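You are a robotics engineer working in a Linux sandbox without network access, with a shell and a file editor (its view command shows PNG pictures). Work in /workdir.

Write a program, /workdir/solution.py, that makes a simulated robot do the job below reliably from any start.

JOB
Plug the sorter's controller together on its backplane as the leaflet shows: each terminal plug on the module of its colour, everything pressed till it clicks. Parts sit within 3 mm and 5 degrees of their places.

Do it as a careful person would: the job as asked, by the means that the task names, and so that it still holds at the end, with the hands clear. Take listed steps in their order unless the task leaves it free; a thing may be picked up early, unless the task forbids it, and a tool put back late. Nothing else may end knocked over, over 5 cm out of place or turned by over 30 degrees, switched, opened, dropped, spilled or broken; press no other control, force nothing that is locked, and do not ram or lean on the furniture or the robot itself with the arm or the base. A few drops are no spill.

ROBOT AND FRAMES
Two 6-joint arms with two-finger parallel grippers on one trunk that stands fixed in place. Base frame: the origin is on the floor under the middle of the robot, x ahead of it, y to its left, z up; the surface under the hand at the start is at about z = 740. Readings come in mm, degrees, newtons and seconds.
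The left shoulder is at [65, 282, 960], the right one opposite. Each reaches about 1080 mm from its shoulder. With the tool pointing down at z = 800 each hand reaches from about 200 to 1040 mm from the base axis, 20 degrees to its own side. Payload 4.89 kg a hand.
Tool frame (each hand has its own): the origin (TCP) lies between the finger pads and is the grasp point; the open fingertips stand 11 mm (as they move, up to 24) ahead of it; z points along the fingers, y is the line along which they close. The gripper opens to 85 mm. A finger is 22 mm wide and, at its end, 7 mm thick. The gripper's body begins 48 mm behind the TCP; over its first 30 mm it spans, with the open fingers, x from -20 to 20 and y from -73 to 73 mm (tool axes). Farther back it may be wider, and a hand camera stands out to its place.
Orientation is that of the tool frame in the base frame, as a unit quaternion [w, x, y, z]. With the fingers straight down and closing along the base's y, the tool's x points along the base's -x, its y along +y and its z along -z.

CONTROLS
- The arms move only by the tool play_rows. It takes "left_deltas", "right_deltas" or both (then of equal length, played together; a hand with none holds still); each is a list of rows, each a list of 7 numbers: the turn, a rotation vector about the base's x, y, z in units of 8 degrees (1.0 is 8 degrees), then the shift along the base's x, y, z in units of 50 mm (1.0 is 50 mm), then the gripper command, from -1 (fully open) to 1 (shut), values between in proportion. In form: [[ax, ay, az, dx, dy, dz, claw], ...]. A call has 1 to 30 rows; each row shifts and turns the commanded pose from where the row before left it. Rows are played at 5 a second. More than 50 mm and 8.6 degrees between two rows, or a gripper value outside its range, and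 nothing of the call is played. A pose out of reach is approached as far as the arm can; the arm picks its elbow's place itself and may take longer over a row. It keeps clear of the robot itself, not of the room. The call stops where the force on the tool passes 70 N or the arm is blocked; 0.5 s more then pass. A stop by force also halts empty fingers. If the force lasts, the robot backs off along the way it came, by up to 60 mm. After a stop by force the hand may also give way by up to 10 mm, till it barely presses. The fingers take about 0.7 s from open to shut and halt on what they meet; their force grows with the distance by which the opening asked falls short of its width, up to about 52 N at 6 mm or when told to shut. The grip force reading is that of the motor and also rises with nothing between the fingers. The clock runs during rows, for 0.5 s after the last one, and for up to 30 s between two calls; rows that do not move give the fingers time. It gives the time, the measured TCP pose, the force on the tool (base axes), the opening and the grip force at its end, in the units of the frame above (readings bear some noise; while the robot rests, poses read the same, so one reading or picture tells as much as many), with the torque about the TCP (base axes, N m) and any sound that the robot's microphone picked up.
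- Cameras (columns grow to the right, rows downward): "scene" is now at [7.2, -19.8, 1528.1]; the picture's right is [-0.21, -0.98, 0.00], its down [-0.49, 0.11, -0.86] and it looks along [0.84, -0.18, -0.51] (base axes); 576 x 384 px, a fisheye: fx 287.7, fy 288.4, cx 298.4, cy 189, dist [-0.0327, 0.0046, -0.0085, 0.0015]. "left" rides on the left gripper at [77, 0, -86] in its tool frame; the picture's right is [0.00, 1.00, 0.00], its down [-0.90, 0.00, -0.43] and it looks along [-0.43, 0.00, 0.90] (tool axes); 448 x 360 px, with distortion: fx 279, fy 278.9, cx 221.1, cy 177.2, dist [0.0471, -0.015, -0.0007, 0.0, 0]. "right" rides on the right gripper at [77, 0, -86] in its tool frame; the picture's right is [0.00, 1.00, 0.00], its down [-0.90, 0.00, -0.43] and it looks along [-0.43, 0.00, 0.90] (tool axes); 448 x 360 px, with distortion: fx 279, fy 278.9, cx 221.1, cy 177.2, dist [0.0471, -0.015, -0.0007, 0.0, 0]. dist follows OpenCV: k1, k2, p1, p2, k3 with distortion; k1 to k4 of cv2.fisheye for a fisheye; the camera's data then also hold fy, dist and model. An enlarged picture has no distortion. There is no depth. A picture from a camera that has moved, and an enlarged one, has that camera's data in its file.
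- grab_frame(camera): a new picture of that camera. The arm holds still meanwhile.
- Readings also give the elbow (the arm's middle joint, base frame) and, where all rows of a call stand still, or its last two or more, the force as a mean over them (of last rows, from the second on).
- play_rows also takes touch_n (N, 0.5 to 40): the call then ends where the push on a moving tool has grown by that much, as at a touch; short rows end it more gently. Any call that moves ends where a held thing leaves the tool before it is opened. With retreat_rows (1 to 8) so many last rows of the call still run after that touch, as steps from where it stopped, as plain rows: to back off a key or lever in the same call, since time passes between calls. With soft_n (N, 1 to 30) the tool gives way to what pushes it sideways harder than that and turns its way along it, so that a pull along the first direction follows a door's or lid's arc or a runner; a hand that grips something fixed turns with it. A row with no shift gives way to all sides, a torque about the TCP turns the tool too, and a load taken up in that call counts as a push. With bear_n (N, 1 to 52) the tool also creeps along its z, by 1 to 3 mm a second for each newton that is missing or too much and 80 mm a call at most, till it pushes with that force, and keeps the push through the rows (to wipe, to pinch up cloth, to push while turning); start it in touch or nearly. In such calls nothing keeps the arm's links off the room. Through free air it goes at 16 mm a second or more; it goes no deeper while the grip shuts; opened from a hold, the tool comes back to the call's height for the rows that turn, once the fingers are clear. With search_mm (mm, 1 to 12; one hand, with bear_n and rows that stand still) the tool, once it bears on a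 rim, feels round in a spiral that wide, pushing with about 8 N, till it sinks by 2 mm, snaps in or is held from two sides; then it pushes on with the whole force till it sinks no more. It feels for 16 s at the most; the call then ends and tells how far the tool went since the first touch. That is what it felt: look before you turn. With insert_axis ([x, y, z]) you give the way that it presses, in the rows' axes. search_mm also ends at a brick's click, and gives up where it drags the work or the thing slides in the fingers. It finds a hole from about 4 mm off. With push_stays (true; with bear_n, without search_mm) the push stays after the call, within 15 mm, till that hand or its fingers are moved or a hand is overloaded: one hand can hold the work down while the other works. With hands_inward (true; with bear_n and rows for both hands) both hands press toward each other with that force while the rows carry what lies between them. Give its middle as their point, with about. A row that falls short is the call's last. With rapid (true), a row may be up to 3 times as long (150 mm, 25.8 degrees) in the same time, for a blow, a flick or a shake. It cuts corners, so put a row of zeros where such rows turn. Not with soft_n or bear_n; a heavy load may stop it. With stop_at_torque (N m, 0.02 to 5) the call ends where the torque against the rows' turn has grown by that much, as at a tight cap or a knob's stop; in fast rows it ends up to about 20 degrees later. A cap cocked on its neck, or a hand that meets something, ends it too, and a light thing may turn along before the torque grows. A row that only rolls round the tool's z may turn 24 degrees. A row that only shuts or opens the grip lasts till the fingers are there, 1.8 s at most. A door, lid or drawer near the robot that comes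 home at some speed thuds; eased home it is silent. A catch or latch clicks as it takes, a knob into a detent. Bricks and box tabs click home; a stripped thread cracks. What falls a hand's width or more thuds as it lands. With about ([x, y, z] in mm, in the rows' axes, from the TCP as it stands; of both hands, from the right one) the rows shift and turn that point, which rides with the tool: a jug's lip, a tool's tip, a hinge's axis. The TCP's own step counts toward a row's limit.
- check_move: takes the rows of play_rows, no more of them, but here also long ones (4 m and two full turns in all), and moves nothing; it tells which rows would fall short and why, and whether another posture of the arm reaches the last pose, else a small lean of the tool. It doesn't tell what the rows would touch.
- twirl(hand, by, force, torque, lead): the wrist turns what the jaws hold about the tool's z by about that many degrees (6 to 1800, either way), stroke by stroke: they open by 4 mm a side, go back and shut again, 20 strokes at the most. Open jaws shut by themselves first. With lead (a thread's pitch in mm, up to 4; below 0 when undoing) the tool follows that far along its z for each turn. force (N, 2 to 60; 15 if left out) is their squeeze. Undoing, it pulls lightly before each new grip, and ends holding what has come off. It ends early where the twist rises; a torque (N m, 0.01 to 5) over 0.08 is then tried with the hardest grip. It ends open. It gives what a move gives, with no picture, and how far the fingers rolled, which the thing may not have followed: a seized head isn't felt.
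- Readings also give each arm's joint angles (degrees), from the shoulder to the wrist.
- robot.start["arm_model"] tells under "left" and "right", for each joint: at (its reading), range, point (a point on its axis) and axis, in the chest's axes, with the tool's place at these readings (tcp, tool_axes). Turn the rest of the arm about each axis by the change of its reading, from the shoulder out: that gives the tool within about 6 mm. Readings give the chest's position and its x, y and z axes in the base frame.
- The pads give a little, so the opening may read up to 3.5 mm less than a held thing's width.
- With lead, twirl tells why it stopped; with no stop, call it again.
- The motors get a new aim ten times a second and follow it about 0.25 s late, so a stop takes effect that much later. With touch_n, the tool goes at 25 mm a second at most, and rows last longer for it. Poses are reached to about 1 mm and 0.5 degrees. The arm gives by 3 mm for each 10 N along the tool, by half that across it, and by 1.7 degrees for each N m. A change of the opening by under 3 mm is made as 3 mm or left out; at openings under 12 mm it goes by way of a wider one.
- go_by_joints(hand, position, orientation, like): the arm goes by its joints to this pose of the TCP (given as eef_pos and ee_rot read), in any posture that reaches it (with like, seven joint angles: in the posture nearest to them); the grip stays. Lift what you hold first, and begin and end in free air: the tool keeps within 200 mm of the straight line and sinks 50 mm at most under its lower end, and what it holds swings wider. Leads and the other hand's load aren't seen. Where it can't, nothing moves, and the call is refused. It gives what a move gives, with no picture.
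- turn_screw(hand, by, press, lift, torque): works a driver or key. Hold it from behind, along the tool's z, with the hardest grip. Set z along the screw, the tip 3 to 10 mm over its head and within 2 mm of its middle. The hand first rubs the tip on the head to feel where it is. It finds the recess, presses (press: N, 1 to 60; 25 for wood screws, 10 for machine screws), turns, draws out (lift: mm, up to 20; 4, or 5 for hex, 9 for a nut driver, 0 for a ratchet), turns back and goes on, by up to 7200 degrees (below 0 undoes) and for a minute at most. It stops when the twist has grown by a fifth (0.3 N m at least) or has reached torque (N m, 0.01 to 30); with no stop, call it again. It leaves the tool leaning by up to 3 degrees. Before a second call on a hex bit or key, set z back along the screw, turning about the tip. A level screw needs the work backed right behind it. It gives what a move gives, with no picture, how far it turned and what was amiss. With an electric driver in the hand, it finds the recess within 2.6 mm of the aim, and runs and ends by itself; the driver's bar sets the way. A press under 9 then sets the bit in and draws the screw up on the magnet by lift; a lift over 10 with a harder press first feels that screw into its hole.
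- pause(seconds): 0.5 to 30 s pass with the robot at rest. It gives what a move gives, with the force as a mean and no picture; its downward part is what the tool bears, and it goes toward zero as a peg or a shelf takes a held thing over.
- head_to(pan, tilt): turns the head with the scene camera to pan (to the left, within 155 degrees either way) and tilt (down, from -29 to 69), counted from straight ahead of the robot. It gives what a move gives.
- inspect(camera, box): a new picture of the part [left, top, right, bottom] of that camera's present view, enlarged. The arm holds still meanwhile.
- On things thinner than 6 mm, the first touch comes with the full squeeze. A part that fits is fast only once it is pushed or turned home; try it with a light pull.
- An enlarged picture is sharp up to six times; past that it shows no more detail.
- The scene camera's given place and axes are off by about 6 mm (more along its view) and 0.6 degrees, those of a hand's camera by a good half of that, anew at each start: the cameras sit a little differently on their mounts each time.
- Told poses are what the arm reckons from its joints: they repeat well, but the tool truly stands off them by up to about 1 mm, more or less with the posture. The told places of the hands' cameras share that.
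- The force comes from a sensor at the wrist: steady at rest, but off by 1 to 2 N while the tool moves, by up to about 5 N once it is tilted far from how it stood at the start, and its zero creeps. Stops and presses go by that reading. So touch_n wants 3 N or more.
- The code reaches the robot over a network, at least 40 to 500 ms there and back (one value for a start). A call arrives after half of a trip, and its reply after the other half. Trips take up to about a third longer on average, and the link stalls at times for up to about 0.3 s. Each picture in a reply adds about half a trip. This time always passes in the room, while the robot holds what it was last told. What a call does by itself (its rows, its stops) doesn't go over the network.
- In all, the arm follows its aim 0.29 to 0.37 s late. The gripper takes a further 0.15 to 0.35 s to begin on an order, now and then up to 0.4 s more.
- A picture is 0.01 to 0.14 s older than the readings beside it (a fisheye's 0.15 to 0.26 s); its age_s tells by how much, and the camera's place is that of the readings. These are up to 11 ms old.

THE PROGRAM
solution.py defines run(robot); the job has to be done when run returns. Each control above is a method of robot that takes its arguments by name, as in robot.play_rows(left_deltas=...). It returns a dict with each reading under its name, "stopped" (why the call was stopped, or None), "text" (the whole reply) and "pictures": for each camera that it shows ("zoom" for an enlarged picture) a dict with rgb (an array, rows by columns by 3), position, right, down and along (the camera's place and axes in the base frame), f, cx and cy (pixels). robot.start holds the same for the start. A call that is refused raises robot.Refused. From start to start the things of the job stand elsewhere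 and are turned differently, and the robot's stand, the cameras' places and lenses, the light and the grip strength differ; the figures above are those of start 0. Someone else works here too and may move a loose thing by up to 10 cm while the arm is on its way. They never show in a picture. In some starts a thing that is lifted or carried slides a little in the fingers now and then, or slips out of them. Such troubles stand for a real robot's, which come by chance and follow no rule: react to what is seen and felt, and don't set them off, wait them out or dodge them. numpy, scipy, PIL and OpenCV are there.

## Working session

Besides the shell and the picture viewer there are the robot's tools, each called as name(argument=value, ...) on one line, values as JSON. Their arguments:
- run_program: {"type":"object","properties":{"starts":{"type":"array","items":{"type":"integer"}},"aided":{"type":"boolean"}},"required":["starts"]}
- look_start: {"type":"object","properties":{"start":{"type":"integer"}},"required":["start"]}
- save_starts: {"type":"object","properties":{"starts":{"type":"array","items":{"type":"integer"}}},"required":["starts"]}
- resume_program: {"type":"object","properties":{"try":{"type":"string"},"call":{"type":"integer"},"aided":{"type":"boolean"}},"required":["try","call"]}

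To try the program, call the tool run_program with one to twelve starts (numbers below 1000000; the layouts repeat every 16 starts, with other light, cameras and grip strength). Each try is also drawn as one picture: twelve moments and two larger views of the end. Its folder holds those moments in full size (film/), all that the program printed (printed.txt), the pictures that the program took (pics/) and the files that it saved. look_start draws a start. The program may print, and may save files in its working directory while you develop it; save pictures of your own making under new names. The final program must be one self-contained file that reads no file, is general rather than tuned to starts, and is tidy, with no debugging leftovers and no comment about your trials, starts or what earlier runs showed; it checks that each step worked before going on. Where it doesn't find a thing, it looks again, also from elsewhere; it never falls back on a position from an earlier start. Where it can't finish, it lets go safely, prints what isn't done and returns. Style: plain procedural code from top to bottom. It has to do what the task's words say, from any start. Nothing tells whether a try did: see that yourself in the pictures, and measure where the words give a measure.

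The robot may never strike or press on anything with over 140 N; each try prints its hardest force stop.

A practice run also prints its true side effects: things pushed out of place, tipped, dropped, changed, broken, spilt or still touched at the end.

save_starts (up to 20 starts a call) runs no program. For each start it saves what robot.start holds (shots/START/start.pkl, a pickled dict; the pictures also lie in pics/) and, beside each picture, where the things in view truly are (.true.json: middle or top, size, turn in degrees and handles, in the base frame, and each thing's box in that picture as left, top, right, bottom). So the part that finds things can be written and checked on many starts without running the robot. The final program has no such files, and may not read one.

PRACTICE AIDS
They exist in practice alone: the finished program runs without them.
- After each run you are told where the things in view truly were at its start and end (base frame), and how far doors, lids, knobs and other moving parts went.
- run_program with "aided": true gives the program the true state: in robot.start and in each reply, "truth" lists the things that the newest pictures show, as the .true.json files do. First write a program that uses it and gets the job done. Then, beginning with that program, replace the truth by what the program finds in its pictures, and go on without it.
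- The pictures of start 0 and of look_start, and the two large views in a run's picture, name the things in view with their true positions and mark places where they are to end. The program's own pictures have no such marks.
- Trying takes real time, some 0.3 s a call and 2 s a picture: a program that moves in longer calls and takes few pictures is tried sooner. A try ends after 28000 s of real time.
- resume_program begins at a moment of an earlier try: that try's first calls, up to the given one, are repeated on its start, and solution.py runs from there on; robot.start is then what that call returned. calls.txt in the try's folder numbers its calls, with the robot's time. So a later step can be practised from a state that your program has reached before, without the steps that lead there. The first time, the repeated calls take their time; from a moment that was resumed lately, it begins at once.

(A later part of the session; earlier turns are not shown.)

```bash
cd /workdir && sed -n 1,620p solution.py
```

```text
"""Plugs the sorter's controller together on its backplane, in the leaflet's order.

The head camera finds the backplane and the loose parts; the hand cameras are calibrated
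on the backplane and measure each part before it is taken. A part that lies on its side is
stood up on the bench, taken again from above, set on its place and pressed till it clicks.

Lengths are in mm, angles in degrees, poses are 4 x 4 matrices in the base frame. The own axes
of the backplane and of every part, as fitted: x along the row of modules, y to the back, z up.
"""
from contextlib import suppress
from copy import copy
from functools import lru_cache
from itertools import product, tee

import cv2
import numpy as np
from numpy.lib.stride_tricks import sliding_window_view
from numpy.linalg import inv, norm
from scipy import ndimage
from scipy.optimize import least_squares
from scipy.spatial.transform import Rotation

# What the leaflet shows: modules (colour, width, place along the row), plugs, relays.
MODULES = [("grey", 50, -97.8), ("teal", 46, -48.2), ("blue", 30, -8.6), ("red", 30, 23.0),
           ("green", 30, 54.6), ("yellow", 30, 86.2), ("black", 20, 112.8)]
PLUGS = ["grey", "blue", "red", "green", "yellow"]
RELAYS = [("orange", -78), ("white", -26), ("orange", 26), ("orange", 78)]
LEAFLET_LEAN = 28.0             # the leaflet's stand leans back at least this much

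BOARD_LEVEL = 18.0              # modules sit this far above the bench
SOCKET_ROW, SOCKET_LEVEL = -86.0, 22.8
HEADER_SEAT = (0.0, 6.8, 57.8)  # where a plug's nose ends up, in its module's axes
ENGAGEMENT = 7.5                # how far every part slides onto its connector

BENCH_COLOUR = np.array([165, 190, 212], np.float32)      # pictures are balanced to this
USUAL_BALANCE = np.array([0.96, 1.0, 1.05], np.float32)    # for where the bench is overexposed
HUES = {"teal": 187, "blue": 219, "red": 357, "green": 142, "yellow": 49, "orange": 22}

SIDE = {"left": 1, "right": -1}
FULL_OPENING = 85.0
ARM_GIVE = (0.22, 0.22, 0.42)   # mm of travel that add a newton, along the tool's axes
CRUISING_HEIGHT = 60.0          # empty hands cross the bench at least this high
CARRYING_HEIGHT = 32.0          # parts are carried at least this high
STANDOFF = 60.0                 # a hand comes in straight from this far off a grip


class Trouble(Exception):
    """A step did not work."""


# ---------------------------------------------------------------- geometry

X, Y, Z = np.eye(3)
AXES = X, Y, Z, -X, -Y, -Z


def turn(degrees):
    """Rotation matrix of a rotation vector in degrees."""
    return cv2.Rodrigues(np.radians(np.asarray(degrees, float)))[0]


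def turn_of(matrix):
    """Rotation vector, in degrees, of a rotation matrix."""
    return np.degrees(Rotation.from_matrix(matrix[:3, :3]).as_rotvec())


def frame(origin=(0, 0, 0), axes=np.eye(3)):
    """A pose as a 4 x 4 matrix."""
    pose = np.eye(4)
    pose[:3, :3] = axes
    pose[:3, 3] = origin
    return pose


def carried(pose, points):
    """Points given in a pose's own axes, expressed in the outer ones."""
    return np.asarray(points, float) @ pose[:3, :3].T + pose[:3, 3]


def shifted(pose, step):
    return frame(step) @ pose


def nudged(pose, change):
    """The pose shifted by change[:3] and turned about its origin by change[3:]."""
    return frame(pose[:3, 3] + change[:3], turn(change[3:]) @ pose[:3, :3])


def apart(one, other):
    """Distance and angle between two poses."""
    return norm(one[:3, 3] - other[:3, 3]), norm(turn_of(inv(one) @ other))


def unit(vectors):
    return vectors / (norm(vectors, axis=-1, keepdims=True) + 1e-12)


def nearest_axis(vector):
    k = np.argmax(abs(vector))
    return np.sign(vector[k]) * np.eye(3)[k]


def aligning(one, other):
    """The smallest rotation that takes one direction into another, less than 90 degrees off."""
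    return turn(unit(np.cross(one, other)) * np.degrees(np.arcsin(norm(np.cross(one, other)))))


def heading(vector):
    return np.degrees(np.arctan2(vector[1], vector[0]))


# ------------------------------------------------------------------ shapes

def ring(width, depth, z, front=0.0, back=0.0, x=0.0, y=0.0):
    """A level rectangle with its front and back corners cut off."""
    a, b = width / 2, depth / 2
    outline = [(-a + front, -b), (a - front, -b), (a, -b + front), (a, b - back),
               (a - back, b), (-a + back, b), (-a, b - back), (-a, -b + front)]
    return np.array([(x + u, y + v, z) for u, v in outline])


def cap(outline, paint):
    """The flat face inside a ring, as quadrilaterals."""
    return [(outline[list(quad)], paint) for quad in ((0, 1, 2, 7), (7, 2, 3, 6), (6, 3, 4, 5))]


def loft(rings, paint, top_paint=None):
    """The skin over a stack of rings, closed at both ends."""
    faces = cap(rings[0][::-1], paint) + cap(rings[-1], top_paint or paint)
    for low, high in zip(rings, rings[1:]):
        faces += [(np.array([low[i - 1], low[i], high[i], high[i - 1]]), paint) for i in range(8)]
    return faces


def block(width, depth, bottom, top, bevel, paint, x=0.0, y=0.0):
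    """A box with bevelled edges."""
    inner = width - 2 * bevel, depth - 2 * bevel
    return loft([ring(*inner, bottom, 0, 0, x, y), ring(width, depth, bottom + bevel, bevel, bevel, x, y),
                 ring(width, depth, top - bevel, bevel, bevel, x, y), ring(*inner, top, 0, 0, x, y)], paint)


def patch(width, depth, x, y, z, paint):
    return cap(ring(width, depth, z, 0, 0, x, y), paint)


def disc(diameter, x, y, z, paint):
    return cap(ring(diameter, diameter, z, 0.293 * diameter, 0.293 * diameter, x, y), paint)


def moved(faces, pose):
    return [(carried(pose, quad), paint) for quad, paint in faces]


def bounds(faces):
    """The middle and the half size of the box around some faces."""
    corners = np.vstack([quad for quad, _ in faces])
    return (corners.min(0) + corners.max(0)) / 2, np.ptp(corners, axis=0) / 2


def build(colour, *pieces):
    """A model: its quadrilaterals, grouped into flat surfaces, their edges, and a box round each piece."""
    faces = [face for piece in pieces for face in piece]
    quads = np.array([quad for quad, _ in faces])
    areas = np.cross(quads[:, 2] - quads[:, 0], quads[:, 3] - quads[:, 1])
    real = np.flatnonzero(norm(areas, axis=1) > 1e-6)
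    normals = unit(areas)
    surfaces, surface, edges = {}, [], {}
    for k in real:
        plane = (faces[k][1], *normals[k].round(2), round(normals[k] @ quads[k, 0], 2))
        surface.append(surfaces.setdefault(plane, len(surfaces)))
        for i in range(4):
            ends = tuple(sorted(map(tuple, quads[k, [i - 1, i]].round(3))))
            edges.setdefault(ends, []).append(surface[-1])
    edges = np.array([ends for ends, sides in edges.items() if len(set(sides)) == len(sides)])
    middle, half = bounds(faces)
    return {"quads": quads[real], "normals": normals[real], "surface": np.array(surface),
            "paint": [plane[0] for plane in surfaces], "colour": colour,
            "edges": edges[norm(edges[:, 0] - edges[:, 1], axis=1) > 1.6],
            "middle": middle, "half": half, "boxes": [bounds(piece) for piece in pieces]}


def lattice(model, count, inset):
    """Points spread evenly through a model's box, so many along each side."""
    return model["middle"] + np.array(list(product(np.linspace(-1, 1, count), repeat=3))) * (model["half"] - inset)


def module_model(colour, width):
    front, back = frame(axes=turn(90 * X)), frame(axes=turn(180 * Z) @ turn(90 * X))
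    label = min(31, max(14, width - 8))
    faces = block(width, 58, 0, 8.8, 0, "dark") + block(width, 58, 8.8, 57.8, 1.2, "body")
    faces += cap(ring(11, 32, -0.05, 3.5)[::-1], "dark")
    faces += patch(label, 9, 0, -21.5, 58, "bright") + moved(patch(label, 11, 0, 45.7, 29.2, "bright"), front)
    for row, side in product(range(5), (front, back)):
        faces += moved(patch(width - 8, 1.3, 0, 16.3 + 4 * row, 29.2, "vent"), side)
    if colour == "teal":
        faces += patch(35, 22, 0, 3, 58, "metal")
        faces += [face for x in (-12.6, -4.2, 4.2, 12.6) for face in disc(5.4, x, 21.2, 58.6, "dark")]
    header = loft([ring(18.5, 36, 0), ring(18.5, 36, 6.9), ring(15.6, 32.7, 6.9, 4.2),
                   ring(13.3, 30.3, 5.7, 3.5), ring(13.3, 30.3, 0.1, 3.5)], "dark", "body")
    return build(colour, faces, moved(header, frame(HEADER_SEAT))) if colour in PLUGS else build(colour, faces)


def keyed_foot(width, depth, cut, paint):
    return loft([ring(width - 2.1, depth - 2.1, 0, cut - 0.6), ring(width, depth, 1, cut),
                 ring(width, depth, 7.45, cut)], paint)


def plug_model(colour):
    faces = keyed_foot(13, 30, 3.5, "body") + block(15, 32, 7.45, 24, 0.8, "body")
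    for y in (-11.4, -3.8, 3.8, 11.4):
        faces += disc(4.75, 3.15, y, 24.15, "screw") + patch(4.4, 4.4, -3.4, y, 24.1, "dark")
    return build(colour, faces)


def relay_model(colour):
    return build(colour, keyed_foot(19, 25, 4, "dark") + block(22, 28, 7.45, 41.95, 1.4, "body")
                 + block(7, 4.9, 41.95, 42.4, 0, "blue", y=6.6))


@lru_cache(maxsize=None)
def backplane_model():
    wall = loft([ring(259.7, 5.5, 9.01, y=32.2), ring(259.7, 5.5, 23.2, y=32.2), ring(259.7, 3, 29.7, y=33.45)], "dark")
    pieces = [loft([ring(297, 180, z, 2.5, 2.5, y=-32) for z in (0, 9)], "bright"),
              block(222, 33, 9.01, 13, 0, "metal", y=SOCKET_ROW - 0.5),
              block(259.7, 58.8, 9.01, 17.8, 0, "dark") + patch(247.8, 38.1, 0, 0, 18.05, "body"),
              wall, moved(wall, frame(axes=turn(180 * Z)))]
    connector = loft([ring(9.05, 30, 18, 3), ring(9.05, 30, 24.5, 3), ring(6.45, 27.4, 25.8, 2.2)], "dark")
    pieces += [moved(connector, frame((x, 0, 0))) for _, _, x in MODULES]
    base = block(27.6, 51.5, 13, 22.7, 0.5, "dark")
    base += [face for x, y in product((-8, 0, 8), (-22, 22)) for face in disc(4.6, x, y, 23.4, "screw")]
    socket = loft([ring(27.1, 34.2, 22.7), ring(27.1, 34.2, 29.75), ring(21.85, 27.8, 29.75, 4.8),
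                   ring(19.35, 25.3, 28.5, 4.05), ring(19.35, 25.3, 23, 4.05)], "dark", "metal")
    pieces += [moved(piece, frame((x, SOCKET_ROW, 0))) for _, x in RELAYS for piece in (base, socket)]
    return build("green", *pieces)


def fingertip(opening):
    """How far the fingertips stand ahead of the TCP at an opening."""
    return np.sqrt(57 ** 2 - (opening / 2 - 5.3) ** 2) - 32.7


@lru_cache(maxsize=None)
def fingers_model(opening):
    tip, gap = fingertip(opening), opening / 2
    pad = loft([ring(width, 7.5, tip - back, y=gap + 3.75) for width, back in
                ((22, 37.5), (22, 4), (19.6, 1.2), (14, 0))], "dark")
    finger = pad + block(15, 6, tip - 37.5, tip - 7, 0, "dark", y=gap + 10.5)
    finger += block(30, 30, tip - 60, tip - 38.5, 0, "dark", y=gap + 16)
    model = build("dark", finger, moved(finger, frame(axes=turn(180 * Z))))
    return {**model, "edges": model["edges"][model["edges"][..., 2].min(1) > tip - 38]}


# ----------------------------------------------- fitting models to pictures

def project(view, points):
    """Pixels and depths of base-frame points in a view."""
    local = (points - view["pose"][:3, 3]) @ view["pose"][:3, :3]
    depth = np.maximum(local[..., 2], 1.0)
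    return view["centre"] + view["f"] * local[..., :2] / depth[..., None], depth


def on_level(view, pixels, height):
    """Where the rays of pixels meet a level plane."""
    flat = (np.asarray(pixels, float) - view["centre"]) / view["f"]
    rays = flat @ view["pose"][:3, :2].T + view["pose"][:3, 2]
    eye = view["pose"][:3, 3]
    return eye + rays * (height - eye[2]) / np.minimum(rays[..., 2:], -1e-3)


def inside(view, pixels, margin):
    size = np.array(view["image"].shape[1::-1])
    return np.all((pixels > margin) & (pixels < size - 1 - margin), axis=-1)


def sample(image, pixels):
    """Colours at a rows x columns x 2 array of pixel positions."""
    return cv2.remap(image, pixels.astype(np.float32), None, cv2.INTER_LINEAR,
                     borderMode=cv2.BORDER_REPLICATE)


def flatten(view, bodies):
    """The faces that (model, pose) bodies turn to a view, as linear tests in its pixels."""
    eye, axes = view["pose"][:3, 3], view["pose"][:3, :3]
    size = np.array(view["image"].shape[1::-1])
    tests, surfaces, count = [], [], 0
    for model, pose in bodies:
        quads, normals = carried(pose, model["quads"]), model["normals"] @ pose[:3, :3].T
        offset = np.sum(normals * (quads[:, 0] - eye), axis=1)
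        pixels, depth = project(view, quads)
        shown = ((offset < -1e-3) & (depth.min(1) > 5) & np.all(pixels.max(1) > 0, axis=1)
                 & np.all(pixels.min(1) < size, axis=1))
        corners = pixels[shown] - view["centre"]
        rims = np.roll(corners, -1, axis=1) - corners
        inward = unit(rims)[..., ::-1] * [1, -1]
        inward[norm(rims, axis=2) < 1e-6] = 0
        sides = np.dstack([inward, 1e-3 - np.sum(inward * corners, axis=2)])
        nearness = normals[shown] @ axes / offset[shown, None] / [view["f"], view["f"], 1]
        tests.append(np.concatenate([sides, nearness[:, None]], axis=1))
        surfaces.append(model["surface"][shown] + count)
        count += len(model["paint"])
    backdrop = np.tile([0, 0, 1e-6], (1, 5, 1))
    tests = np.concatenate(tests + [backdrop]).transpose(1, 2, 0).astype(np.float32)
    return {"tests": np.ascontiguousarray(tests), "surface": np.concatenate(surfaces + [[-1]]),
            "centre": view["centre"]}


def cast(flat, pixels):
    """The surface (-1 for none) that shows at each pixel, and its depth."""
    points = np.ones((pixels.size // 2, 3), np.float32)
    points[:, :2] = pixels.reshape(-1, 2) - flat["centre"]
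    surface, depth = np.empty(len(points), int), np.empty(len(points))
    for start in range(0, len(points), 500):
        some = slice(start, start + 500)
        values = points[some] @ flat["tests"]
        nearness = values[4] * (values[:4].min(0) >= 0)
        surface[some] = flat["surface"][nearness.argmax(1)]
        depth[some] = 1 / nearness.max(1)
    return surface.reshape(pixels.shape[:-1]), depth.reshape(pixels.shape[:-1])


def visible_edges(view, flat, model, pose, spacing):
    """Points along a model's unhidden edges: in its own axes, as pixels, and their normals."""
    ends, _ = project(view, carried(pose, model["edges"]))
    along = ends[:, 1] - ends[:, 0]
    counts = np.minimum(norm(along, axis=1) / spacing + 0.7, 100).astype(int)
    edge = np.repeat(np.arange(len(counts)), counts)
    share = (np.arange(len(edge)) - (np.cumsum(counts) - counts)[edge] + 0.5) / counts[edge]
    points = model["edges"][edge, 0] * (1 - share[:, None]) + model["edges"][edge, 1] * share[:, None]
    pixels, depth = project(view, carried(pose, points))
    keep = np.flatnonzero(inside(view, pixels, 5))
    keep = keep[cast(flat, pixels[keep])[1] > depth[keep] - 0.3]
    return points[keep], pixels[keep], unit(along[edge[keep]])[:, ::-1] * [1, -1]


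def surface_colours(model, surfaces, seen):
< truncated lines 336-352 >
... where a pose puts them, within four steps of so many pixels.

    The run of colours that the model predicts across each edge is slid over the picture's.
    """
    flat = flatten(view, [(model, pose)] + view["fingers"] + list(others))
    points, pixels, normals = visible_edges(view, flat, model, pose, 7 + 2 * step)
    if len(points) < 8:
        return None
    across = pixels[:, None] + normals[:, None] * (np.arange(-8.5, 9) * step)[:, None]
    seen = sample(cv2.GaussianBlur(view["image"], (0, 0), 0.7 * step), across)
    surfaces, depth = cast(flat, across[:, 4:14])
    own = (surfaces >= 0) & (surfaces < len(model["paint"]))
    colours = surface_colours(model, surfaces, seen[:, 4:14])
    beyond = np.repeat(seen[:, [3, 14]], 5, axis=1)
    expected = np.diff(np.where(own[..., None], colours[surfaces * own], beyond), axis=1)
    expected = ndimage.gaussian_filter1d(expected, np.hypot(0.7, 0.7 / step), axis=1, mode="constant")
    slopes = sliding_window_view(np.diff(seen, axis=1), 9, axis=1)
    window = np.array([0.3, 0.7, 1, 1, 1, 1, 1, 0.7, 0.3])
    agreement = np.einsum("nscw,nwc,w->ns", slopes, expected, window)
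    strength = np.einsum("nwc,nwc,w->n", expected, expected, window)[:, None]
    found = np.einsum("nscw,nscw,w->ns", slopes, slopes, window)
    likeness = agreement / (0.5 * np.sqrt(strength * found) + 0.25 * (strength + found) + 2)
    best = 1 + (likeness - 0.012 * np.arange(-4, 5) ** 2)[:, 1:-1].argmax(1)
    before, peak, after = (likeness[np.arange(len(best)), best + i] for i in (-1, 0, 1))
    shift = best - 4 + np.clip((after - before) / np.maximum(4 * peak - 2 * (before + after), 1e-6), -1, 1)
    contrast = np.sum(expected[:, 4] ** 2, axis=1)
    clear = contrast / (contrast + 60)
    return {"points": points, "normals": normals, "clear": clear, "view": view,
            "pixels": pixels + normals * (shift * step)[:, None],
            "weights": clear * np.clip((peak - 0.4) / 0.4, 0, 1)}


def misses(match, pose):
    """How many pixels each matched edge point lies from where a pose puts it."""
    pixels, _ = project(match["view"], carried(pose, match["points"]))
    return np.sum((pixels - match["pixels"]) * match["normals"], axis=1)


def refine(model, pose, views, play, others=(), steps=(4, 4, 2, 2, 1, 1), axes=np.eye(3)):
    """The nearby pose that fits the views best, and the share of edges that bear it out.

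    play is how far the pose may be off: three shifts and three turns along the given axes.
    """
    spread = np.kron(np.eye(2), axes) * np.asarray(play, float)
    change, matches = np.zeros(6), []
    for step in steps:
        matches = [match_edges(view, model, nudged(pose, spread @ change), others, step) for view in views]
        matches = [match for match in matches if match]
        if not matches:
            return pose, 0.0
        trust = np.concatenate([match["weights"] for match in matches])
        tried = [nudged(pose, spread @ (change + small)) for small in np.eye(7, 6) * 1e-2]
        errors = np.array([np.concatenate([misses(match, one) for match in matches]) for one in tried]) / step
        slope, update = (errors[:6] - errors[6]) * 1e2, np.zeros(6)
        for scale in (3, 1.5, 1, 0.7, 0.7):
            weights = trust / (1 + ((errors[6] + update @ slope) / scale) ** 2) / 6
            update = -np.linalg.solve(slope * weights @ slope.T + np.eye(6), slope * weights @ errors[6] + change)
        change += update
    pose = nudged(pose, spread @ change)
    good = sum(np.sum(match["weights"] * np.exp(-(misses(match, pose) / steps[-1]) ** 2 / 2)) for match in matches)
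    return pose, good / (sum(match["clear"].sum() for match in matches) + 3)


# ------------------------------------------------ finding things in pictures

def ramp(value, low, high):
    return np.clip((value - low) / (high - low), 0, 1)


def balanced(view):
    """A view's picture with its colours scaled so that the bench top has its standard colour."""
    image = view["image"]
    small = cv2.blur(image, (5, 5))[::4, ::4] + 1
    points = on_level(view, 4 * np.indices(small.shape[:2])[::-1].transpose(1, 2, 0), view["bench"])
    usual = small * USUAL_BALANCE / BENCH_COLOUR
    likely = ((cv2.morphologyEx(small[..., 1], cv2.MORPH_GRADIENT, np.ones((3, 3))) < 9) & (small[..., 1] > 80)
              & (np.ptp(np.log(usual), axis=2) < 0.24) & (norm(points[..., :2] - (750, 0), axis=2) < 750)
              & (points[..., 0] < 1100))
    gain = BENCH_COLOUR / np.median(small[likely], axis=0) if likely.mean() > 0.04 else USUAL_BALANCE
    doubt = ramp((BENCH_COLOUR / gain).max(), 215, 245) * ramp((image * gain / BENCH_COLOUR).min(2), 0.95, 0.7)
    return image * (gain + doubt[..., None] * (USUAL_BALANCE * gain[1] - gain))


def bare_bench(view):
    """The pixels that show nothing but the bench top."""
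    image = cv2.GaussianBlur(view["image"], (0, 0), 1.5)
    steep = cv2.morphologyEx(image, cv2.MORPH_GRADIENT, np.ones((3, 3))).max(2)
    ratio = np.log((image + 1) / BENCH_COLOUR)
    plain = (steep < np.clip(3 * np.percentile(steep, 25), 6.5, 10)) & (np.ptp(ratio, axis=2) < 0.1) & (ratio.mean(2) > -0.45)
    _, labels, stats, _ = cv2.connectedComponentsWithStats(ndimage.binary_opening(plain, iterations=2).astype(np.uint8))
    distance = norm(on_level(view, np.array(image.shape[1::-1]) / 2, view["bench"]) - view["pose"][:3, 3])
    return (labels > 0) & (stats[:, 4] > (60 * view["f"] / distance) ** 2)[labels]


def evened_out(image, bare):
    """The picture with its colours balanced so that the bare bench looks the same everywhere."""
    weight = bare[::8, ::8, None].astype(np.float32)
    sums = cv2.GaussianBlur(np.dstack([image[::8, ::8] / BENCH_COLOUR * weight, weight]), (0, 0), 6) + 0.01
    return image * cv2.resize(sums[..., 3:] / sums[..., :3], image.shape[1::-1])


def paint_maps(image, colour):
    """For each paint of a thing of that colour, how well every pixel agrees with it."""
    hue, saturation, value = cv2.cvtColor(image / BENCH_COLOUR.max(), cv2.COLOR_RGB2HSV).transpose(2, 0, 1)
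    maps = {name: ramp(abs((hue - centre + 180) % 360 - 180), 19, 11)
            * ramp(saturation, *((0.33, 0.43) if name == "blue" else (0.24, 0.36))) * ramp(value, 0.12, 0.24)
            for name, centre in HUES.items()}
    maps["blue"] = maps["blue"] * ramp(saturation * value, 0.12, 0.2)
    pale = ramp(saturation, 0.42, 0.32)
    maps["dark"] = maps["black"] = ramp(value, 0.72, 0.5) * ramp(saturation * value, 0.24, 0.15)
    maps["white"] = np.maximum(ramp(saturation, 0.18, 0.11), 0.4 * pale) * ramp(value, 0.45, 0.7)
    maps["grey"] = pale * ramp(value, 0.3, 0.45) * np.clip(ramp(saturation, 0.21, 0.16) + ramp(value, 0.97, 0.8), 0.2, 1)
    maps["bright"] = maps["screw"] = pale * ramp(value, 0.38, 0.58)
    maps["body"] = maps[colour]
    maps["bench"] = ramp(abs(hue - 208), 22, 14) * ramp(abs(saturation - 0.22), 0.08, 0.04) * ramp(value, 0.5, 0.75)
    maps["any"] = np.ones_like(value)
    maps["metal"] = np.maximum(maps["dark"], pale)
    maps["vent"] = np.maximum(np.maximum(maps["body"], maps["dark"]), 0.6)
    maps["around"] = 1 - np.maximum(maps["body"], 0.5 * maps["dark"])
    return maps


def edge_maps(image):
    """For each of eight directions across an edge, how much every pixel's surroundings show one."""
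    across, down = (cv2.Sobel(image, cv2.CV_32F, *order) / 8 for order in ((1, 0), (0, 1)))
    xx, xy, yy = ((one * other).sum(2) for one, other in ((across, across), (across, down), (down, down)))
    maps = [np.maximum((xx - yy) * np.cos(twice) + 2 * xy * np.sin(twice), 0) / (xx + yy + 90)
            for twice in np.arange(8) * np.pi / 4]
    return [cv2.GaussianBlur(cv2.dilate(one, np.ones((2, 2))), (0, 0), 0.8) for one in maps]


def cut_out(view, point, span, size):
    """A square view, size pixels wide, of span mm around a point."""
    pixel, depth = project(view, point)
    scale = size * depth / (span * view["f"])
    image = cv2.GaussianBlur(view["image"], (0, 0), max(0.5, 0.45 / scale))
    warp = np.column_stack([np.eye(2) * scale, size / 2 - pixel * scale])
    return {**view, "image": cv2.warpAffine(image, warp, (size, size), borderMode=cv2.BORDER_REPLICATE),
            "f": view["f"] * scale, "centre": (view["centre"] - pixel) * scale + size / 2}


def paints_at(model, surfaces):
    """The paint that each surface number stands for."""
    names = np.array(model["paint"] + ["hidden", "around"])
    return names[np.minimum(surfaces, len(model["paint"]))]


def slide_search(model, view, poses, leeway, detail=48):
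    """Slides a model's look in each pose over the view; gives (score, pose) at its best for each."""
    diagonal = 2 * norm(model["half"])
    slide = int(leeway * detail / diagonal) + 1
    size = 2 * (slide + detail)
    small = cut_out(view, carried(poses[0], model["middle"]), size * diagonal / detail, size)
    paints = paint_maps(small["image"], model["colour"])
    names = sorted(paints)
    maps = np.array(edge_maps(small["image"]) + [paints[name] for name in names], np.float32).ravel()
    shifts = np.array(list(product(range(-slide, slide + 1), repeat=2)))
    grid = np.array(list(product(np.linspace(-0.5, 0.5, 17) * detail, repeat=2))) + size / 2

    def mean_over(layers, pixels):
        cells = np.clip(pixels.round().astype(int), slide, size - slide - 1) @ [1, size] + layers * size * size
        return maps[cells[:, None] + shifts @ [1, size]].sum(0) / (len(cells) + 1)

    results = []
    for pose in poses:
        flat = flatten(small, [(model, pose)] + small["fingers"])
        _, pixels, normals = visible_edges(small, flat, model, pose, detail / 20)
        sides = pixels + np.array([-1, 1])[:, None, None] * normals
        left, right = paints_at(model, cast(flat, sides)[0])
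        outline = (left == "around") != (right == "around")
        direction = np.round(np.arctan2(normals[:, 1], normals[:, 0]) * 8 / np.pi).astype(int) % 8
        beyond = pixels + np.where(left == "around", -2.5, 2.5)[:, None] * normals
        inner = paints_at(model, cast(flat, grid)[0])
        covered = (inner != "around") & (inner != "hidden")
        scores = (0.35 * mean_over(direction[outline], pixels[outline])
                  + 0.15 * mean_over(direction[left != right], pixels[left != right])
                  + 0.35 * mean_over(8 + np.searchsorted(names, inner[covered]), grid[covered])
                  + 0.15 * mean_over(8 + names.index("around"), beyond[outline]))
        middle = carried(pose, model["middle"])
        place = on_level(small, project(small, middle)[0] + shifts[scores.argmax()], middle[2])
        results.append((scores.max(), shifted(pose, place - middle)))
    return results


def quality_of(model, pose, views, share):
    """How well views bear a pose out, by their colours and by the share of its edges that were found."""
    return (share + np.mean([slide_search(model, view, [pose], 0)[0][0] for view in views])) / 2


def best_few(rated, count, least=0.0):
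    """Of (score, pose) pairs, the best poses that differ clearly from each other."""
    poses = []
    for score, pose in sorted(rated, key=lambda pair: -pair[0]):
        if score >= least and len(poses) < count and all(apart(pose, other)[1] > 20 for other in poses):
            poses.append(pose)
    return poses


def mismatch(model, pose, close_up, others):
    """How badly a model in a pose explains a close-up, summed over its pixels."""
    image = close_up["image"]
    paints = paint_maps(image, model["colour"])
    pixels = np.dstack(np.meshgrid(*[np.arange(len(image), dtype=float)] * 2))
    surfaces, _ = cast(flatten(close_up, [(model, pose)] + close_up["fingers"] + list(others)), pixels)
    around = (surfaces < 0) | (surfaces >= len(model["paint"]))
    weight = (around * (paints["around"] + 0.02)).astype(np.float32)
    drawn = cv2.GaussianBlur(image * weight[..., None], (0, 0), 3) / (cv2.GaussianBlur(weight, (0, 0), 3) + 1e-6)[..., None]
    agreement = paints["around"].copy()
    for k in np.unique(surfaces[~around]):
        where = surfaces == k
        drawn[where] = np.median(image[where], axis=0)
        agreement[where] = paints[model["paint"][k]][where]
    error = np.sum((drawn - image) ** 2, axis=2)
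    return np.sum(error / (error + 500)) + 0.7 * np.sum(1 - agreement)


def resting(model, axes, point, level):
    """The pose of a thing with these axes that rests on a level, its middle over a point."""
    middle = np.array([point[0], point[1], level + abs(axes[2]) @ model["half"]])
    return frame(middle - axes @ model["middle"], axes)


def underside(pose):
    """Which of a part's axes points most nearly down."""
    return nearest_axis(-pose[2, :3])


def look_alikes(part, pose):
    """The poses in which a part's body fills nearly the same space."""
    turns = [turn(angle * X) for angle in ((0, 90, 180, 270) if part["sort"] == "module" else (0, 180))]
    pivot = np.array([0, 0, 28.9]) if part["sort"] == "module" else part["model"]["middle"]
    return [pose @ frame(pivot, one @ other) @ frame(-pivot) for one in turns for other in (np.eye(3), turn(180 * Z))]


def best_pose(part, views, guesses, play, others):
    """Of the guesses and their look-alikes, the pose that explains the views best, and its quality."""
    if not guesses:
        return None, 0.0
    model = part["model"]
    middle, diagonal = carried(guesses[0], model["middle"]), 2 * norm(model["half"])
    wide = max(1.5, diagonal * views[0]["f"] / project(views[0], middle)[1] / 50)
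    close_ups = [cut_out(view, middle, 1.25 * diagonal, 110) for view in views]

    def rated(guess, steps):
        pose, share = refine(model, guess, views, play, others, steps)
        return sum(mismatch(model, pose, close_up, others) for close_up in close_ups), share, pose

    steps = np.maximum(1, wide * np.array([1.5] * (len(views) - 1) + [1, 1, 0.5, 0.25]))
    fits = sorted((rated(guess, steps) for guess in guesses), key=lambda fit: fit[0])
    fits += [rated(guess, steps[-3:]) for guess in look_alikes(part, fits[0][2])]
    _, share, pose = min(fits, key=lambda fit: fit[0])
    return pose, quality_of(model, pose, views, share)


def find_resting(part, view, point, leeway, others=()):
    """A part that rests on the bench on any of its faces, seen near a point: pose and quality."""
    model, pixel = part["model"], project(view, point)[0]
    poses = []
    for face, yaw in product((-90 * Y, 0 * X, 90 * X, 180 * X), range(0, 360, 15)):
        axes = turn(yaw * Z) @ turn(face)
        spot = on_level(view, pixel, view["bench"] + abs(axes[2]) @ model["half"])
        poses.append(resting(model, axes, spot, view["bench"]))
    guesses = best_few(slide_search(model, view, poses, leeway), 4, 0.42)
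    return best_pose(part, [view], guesses, (5, 5, 0.4, 0.05, 0.05, 8), others)


def find_tumbled(part, views, point, others):
    """A part that lies anyhow near a point, seen from several sides: pose and quality."""
    model, play = part["model"], (5, 5, 5, 10, 10, 10)
```

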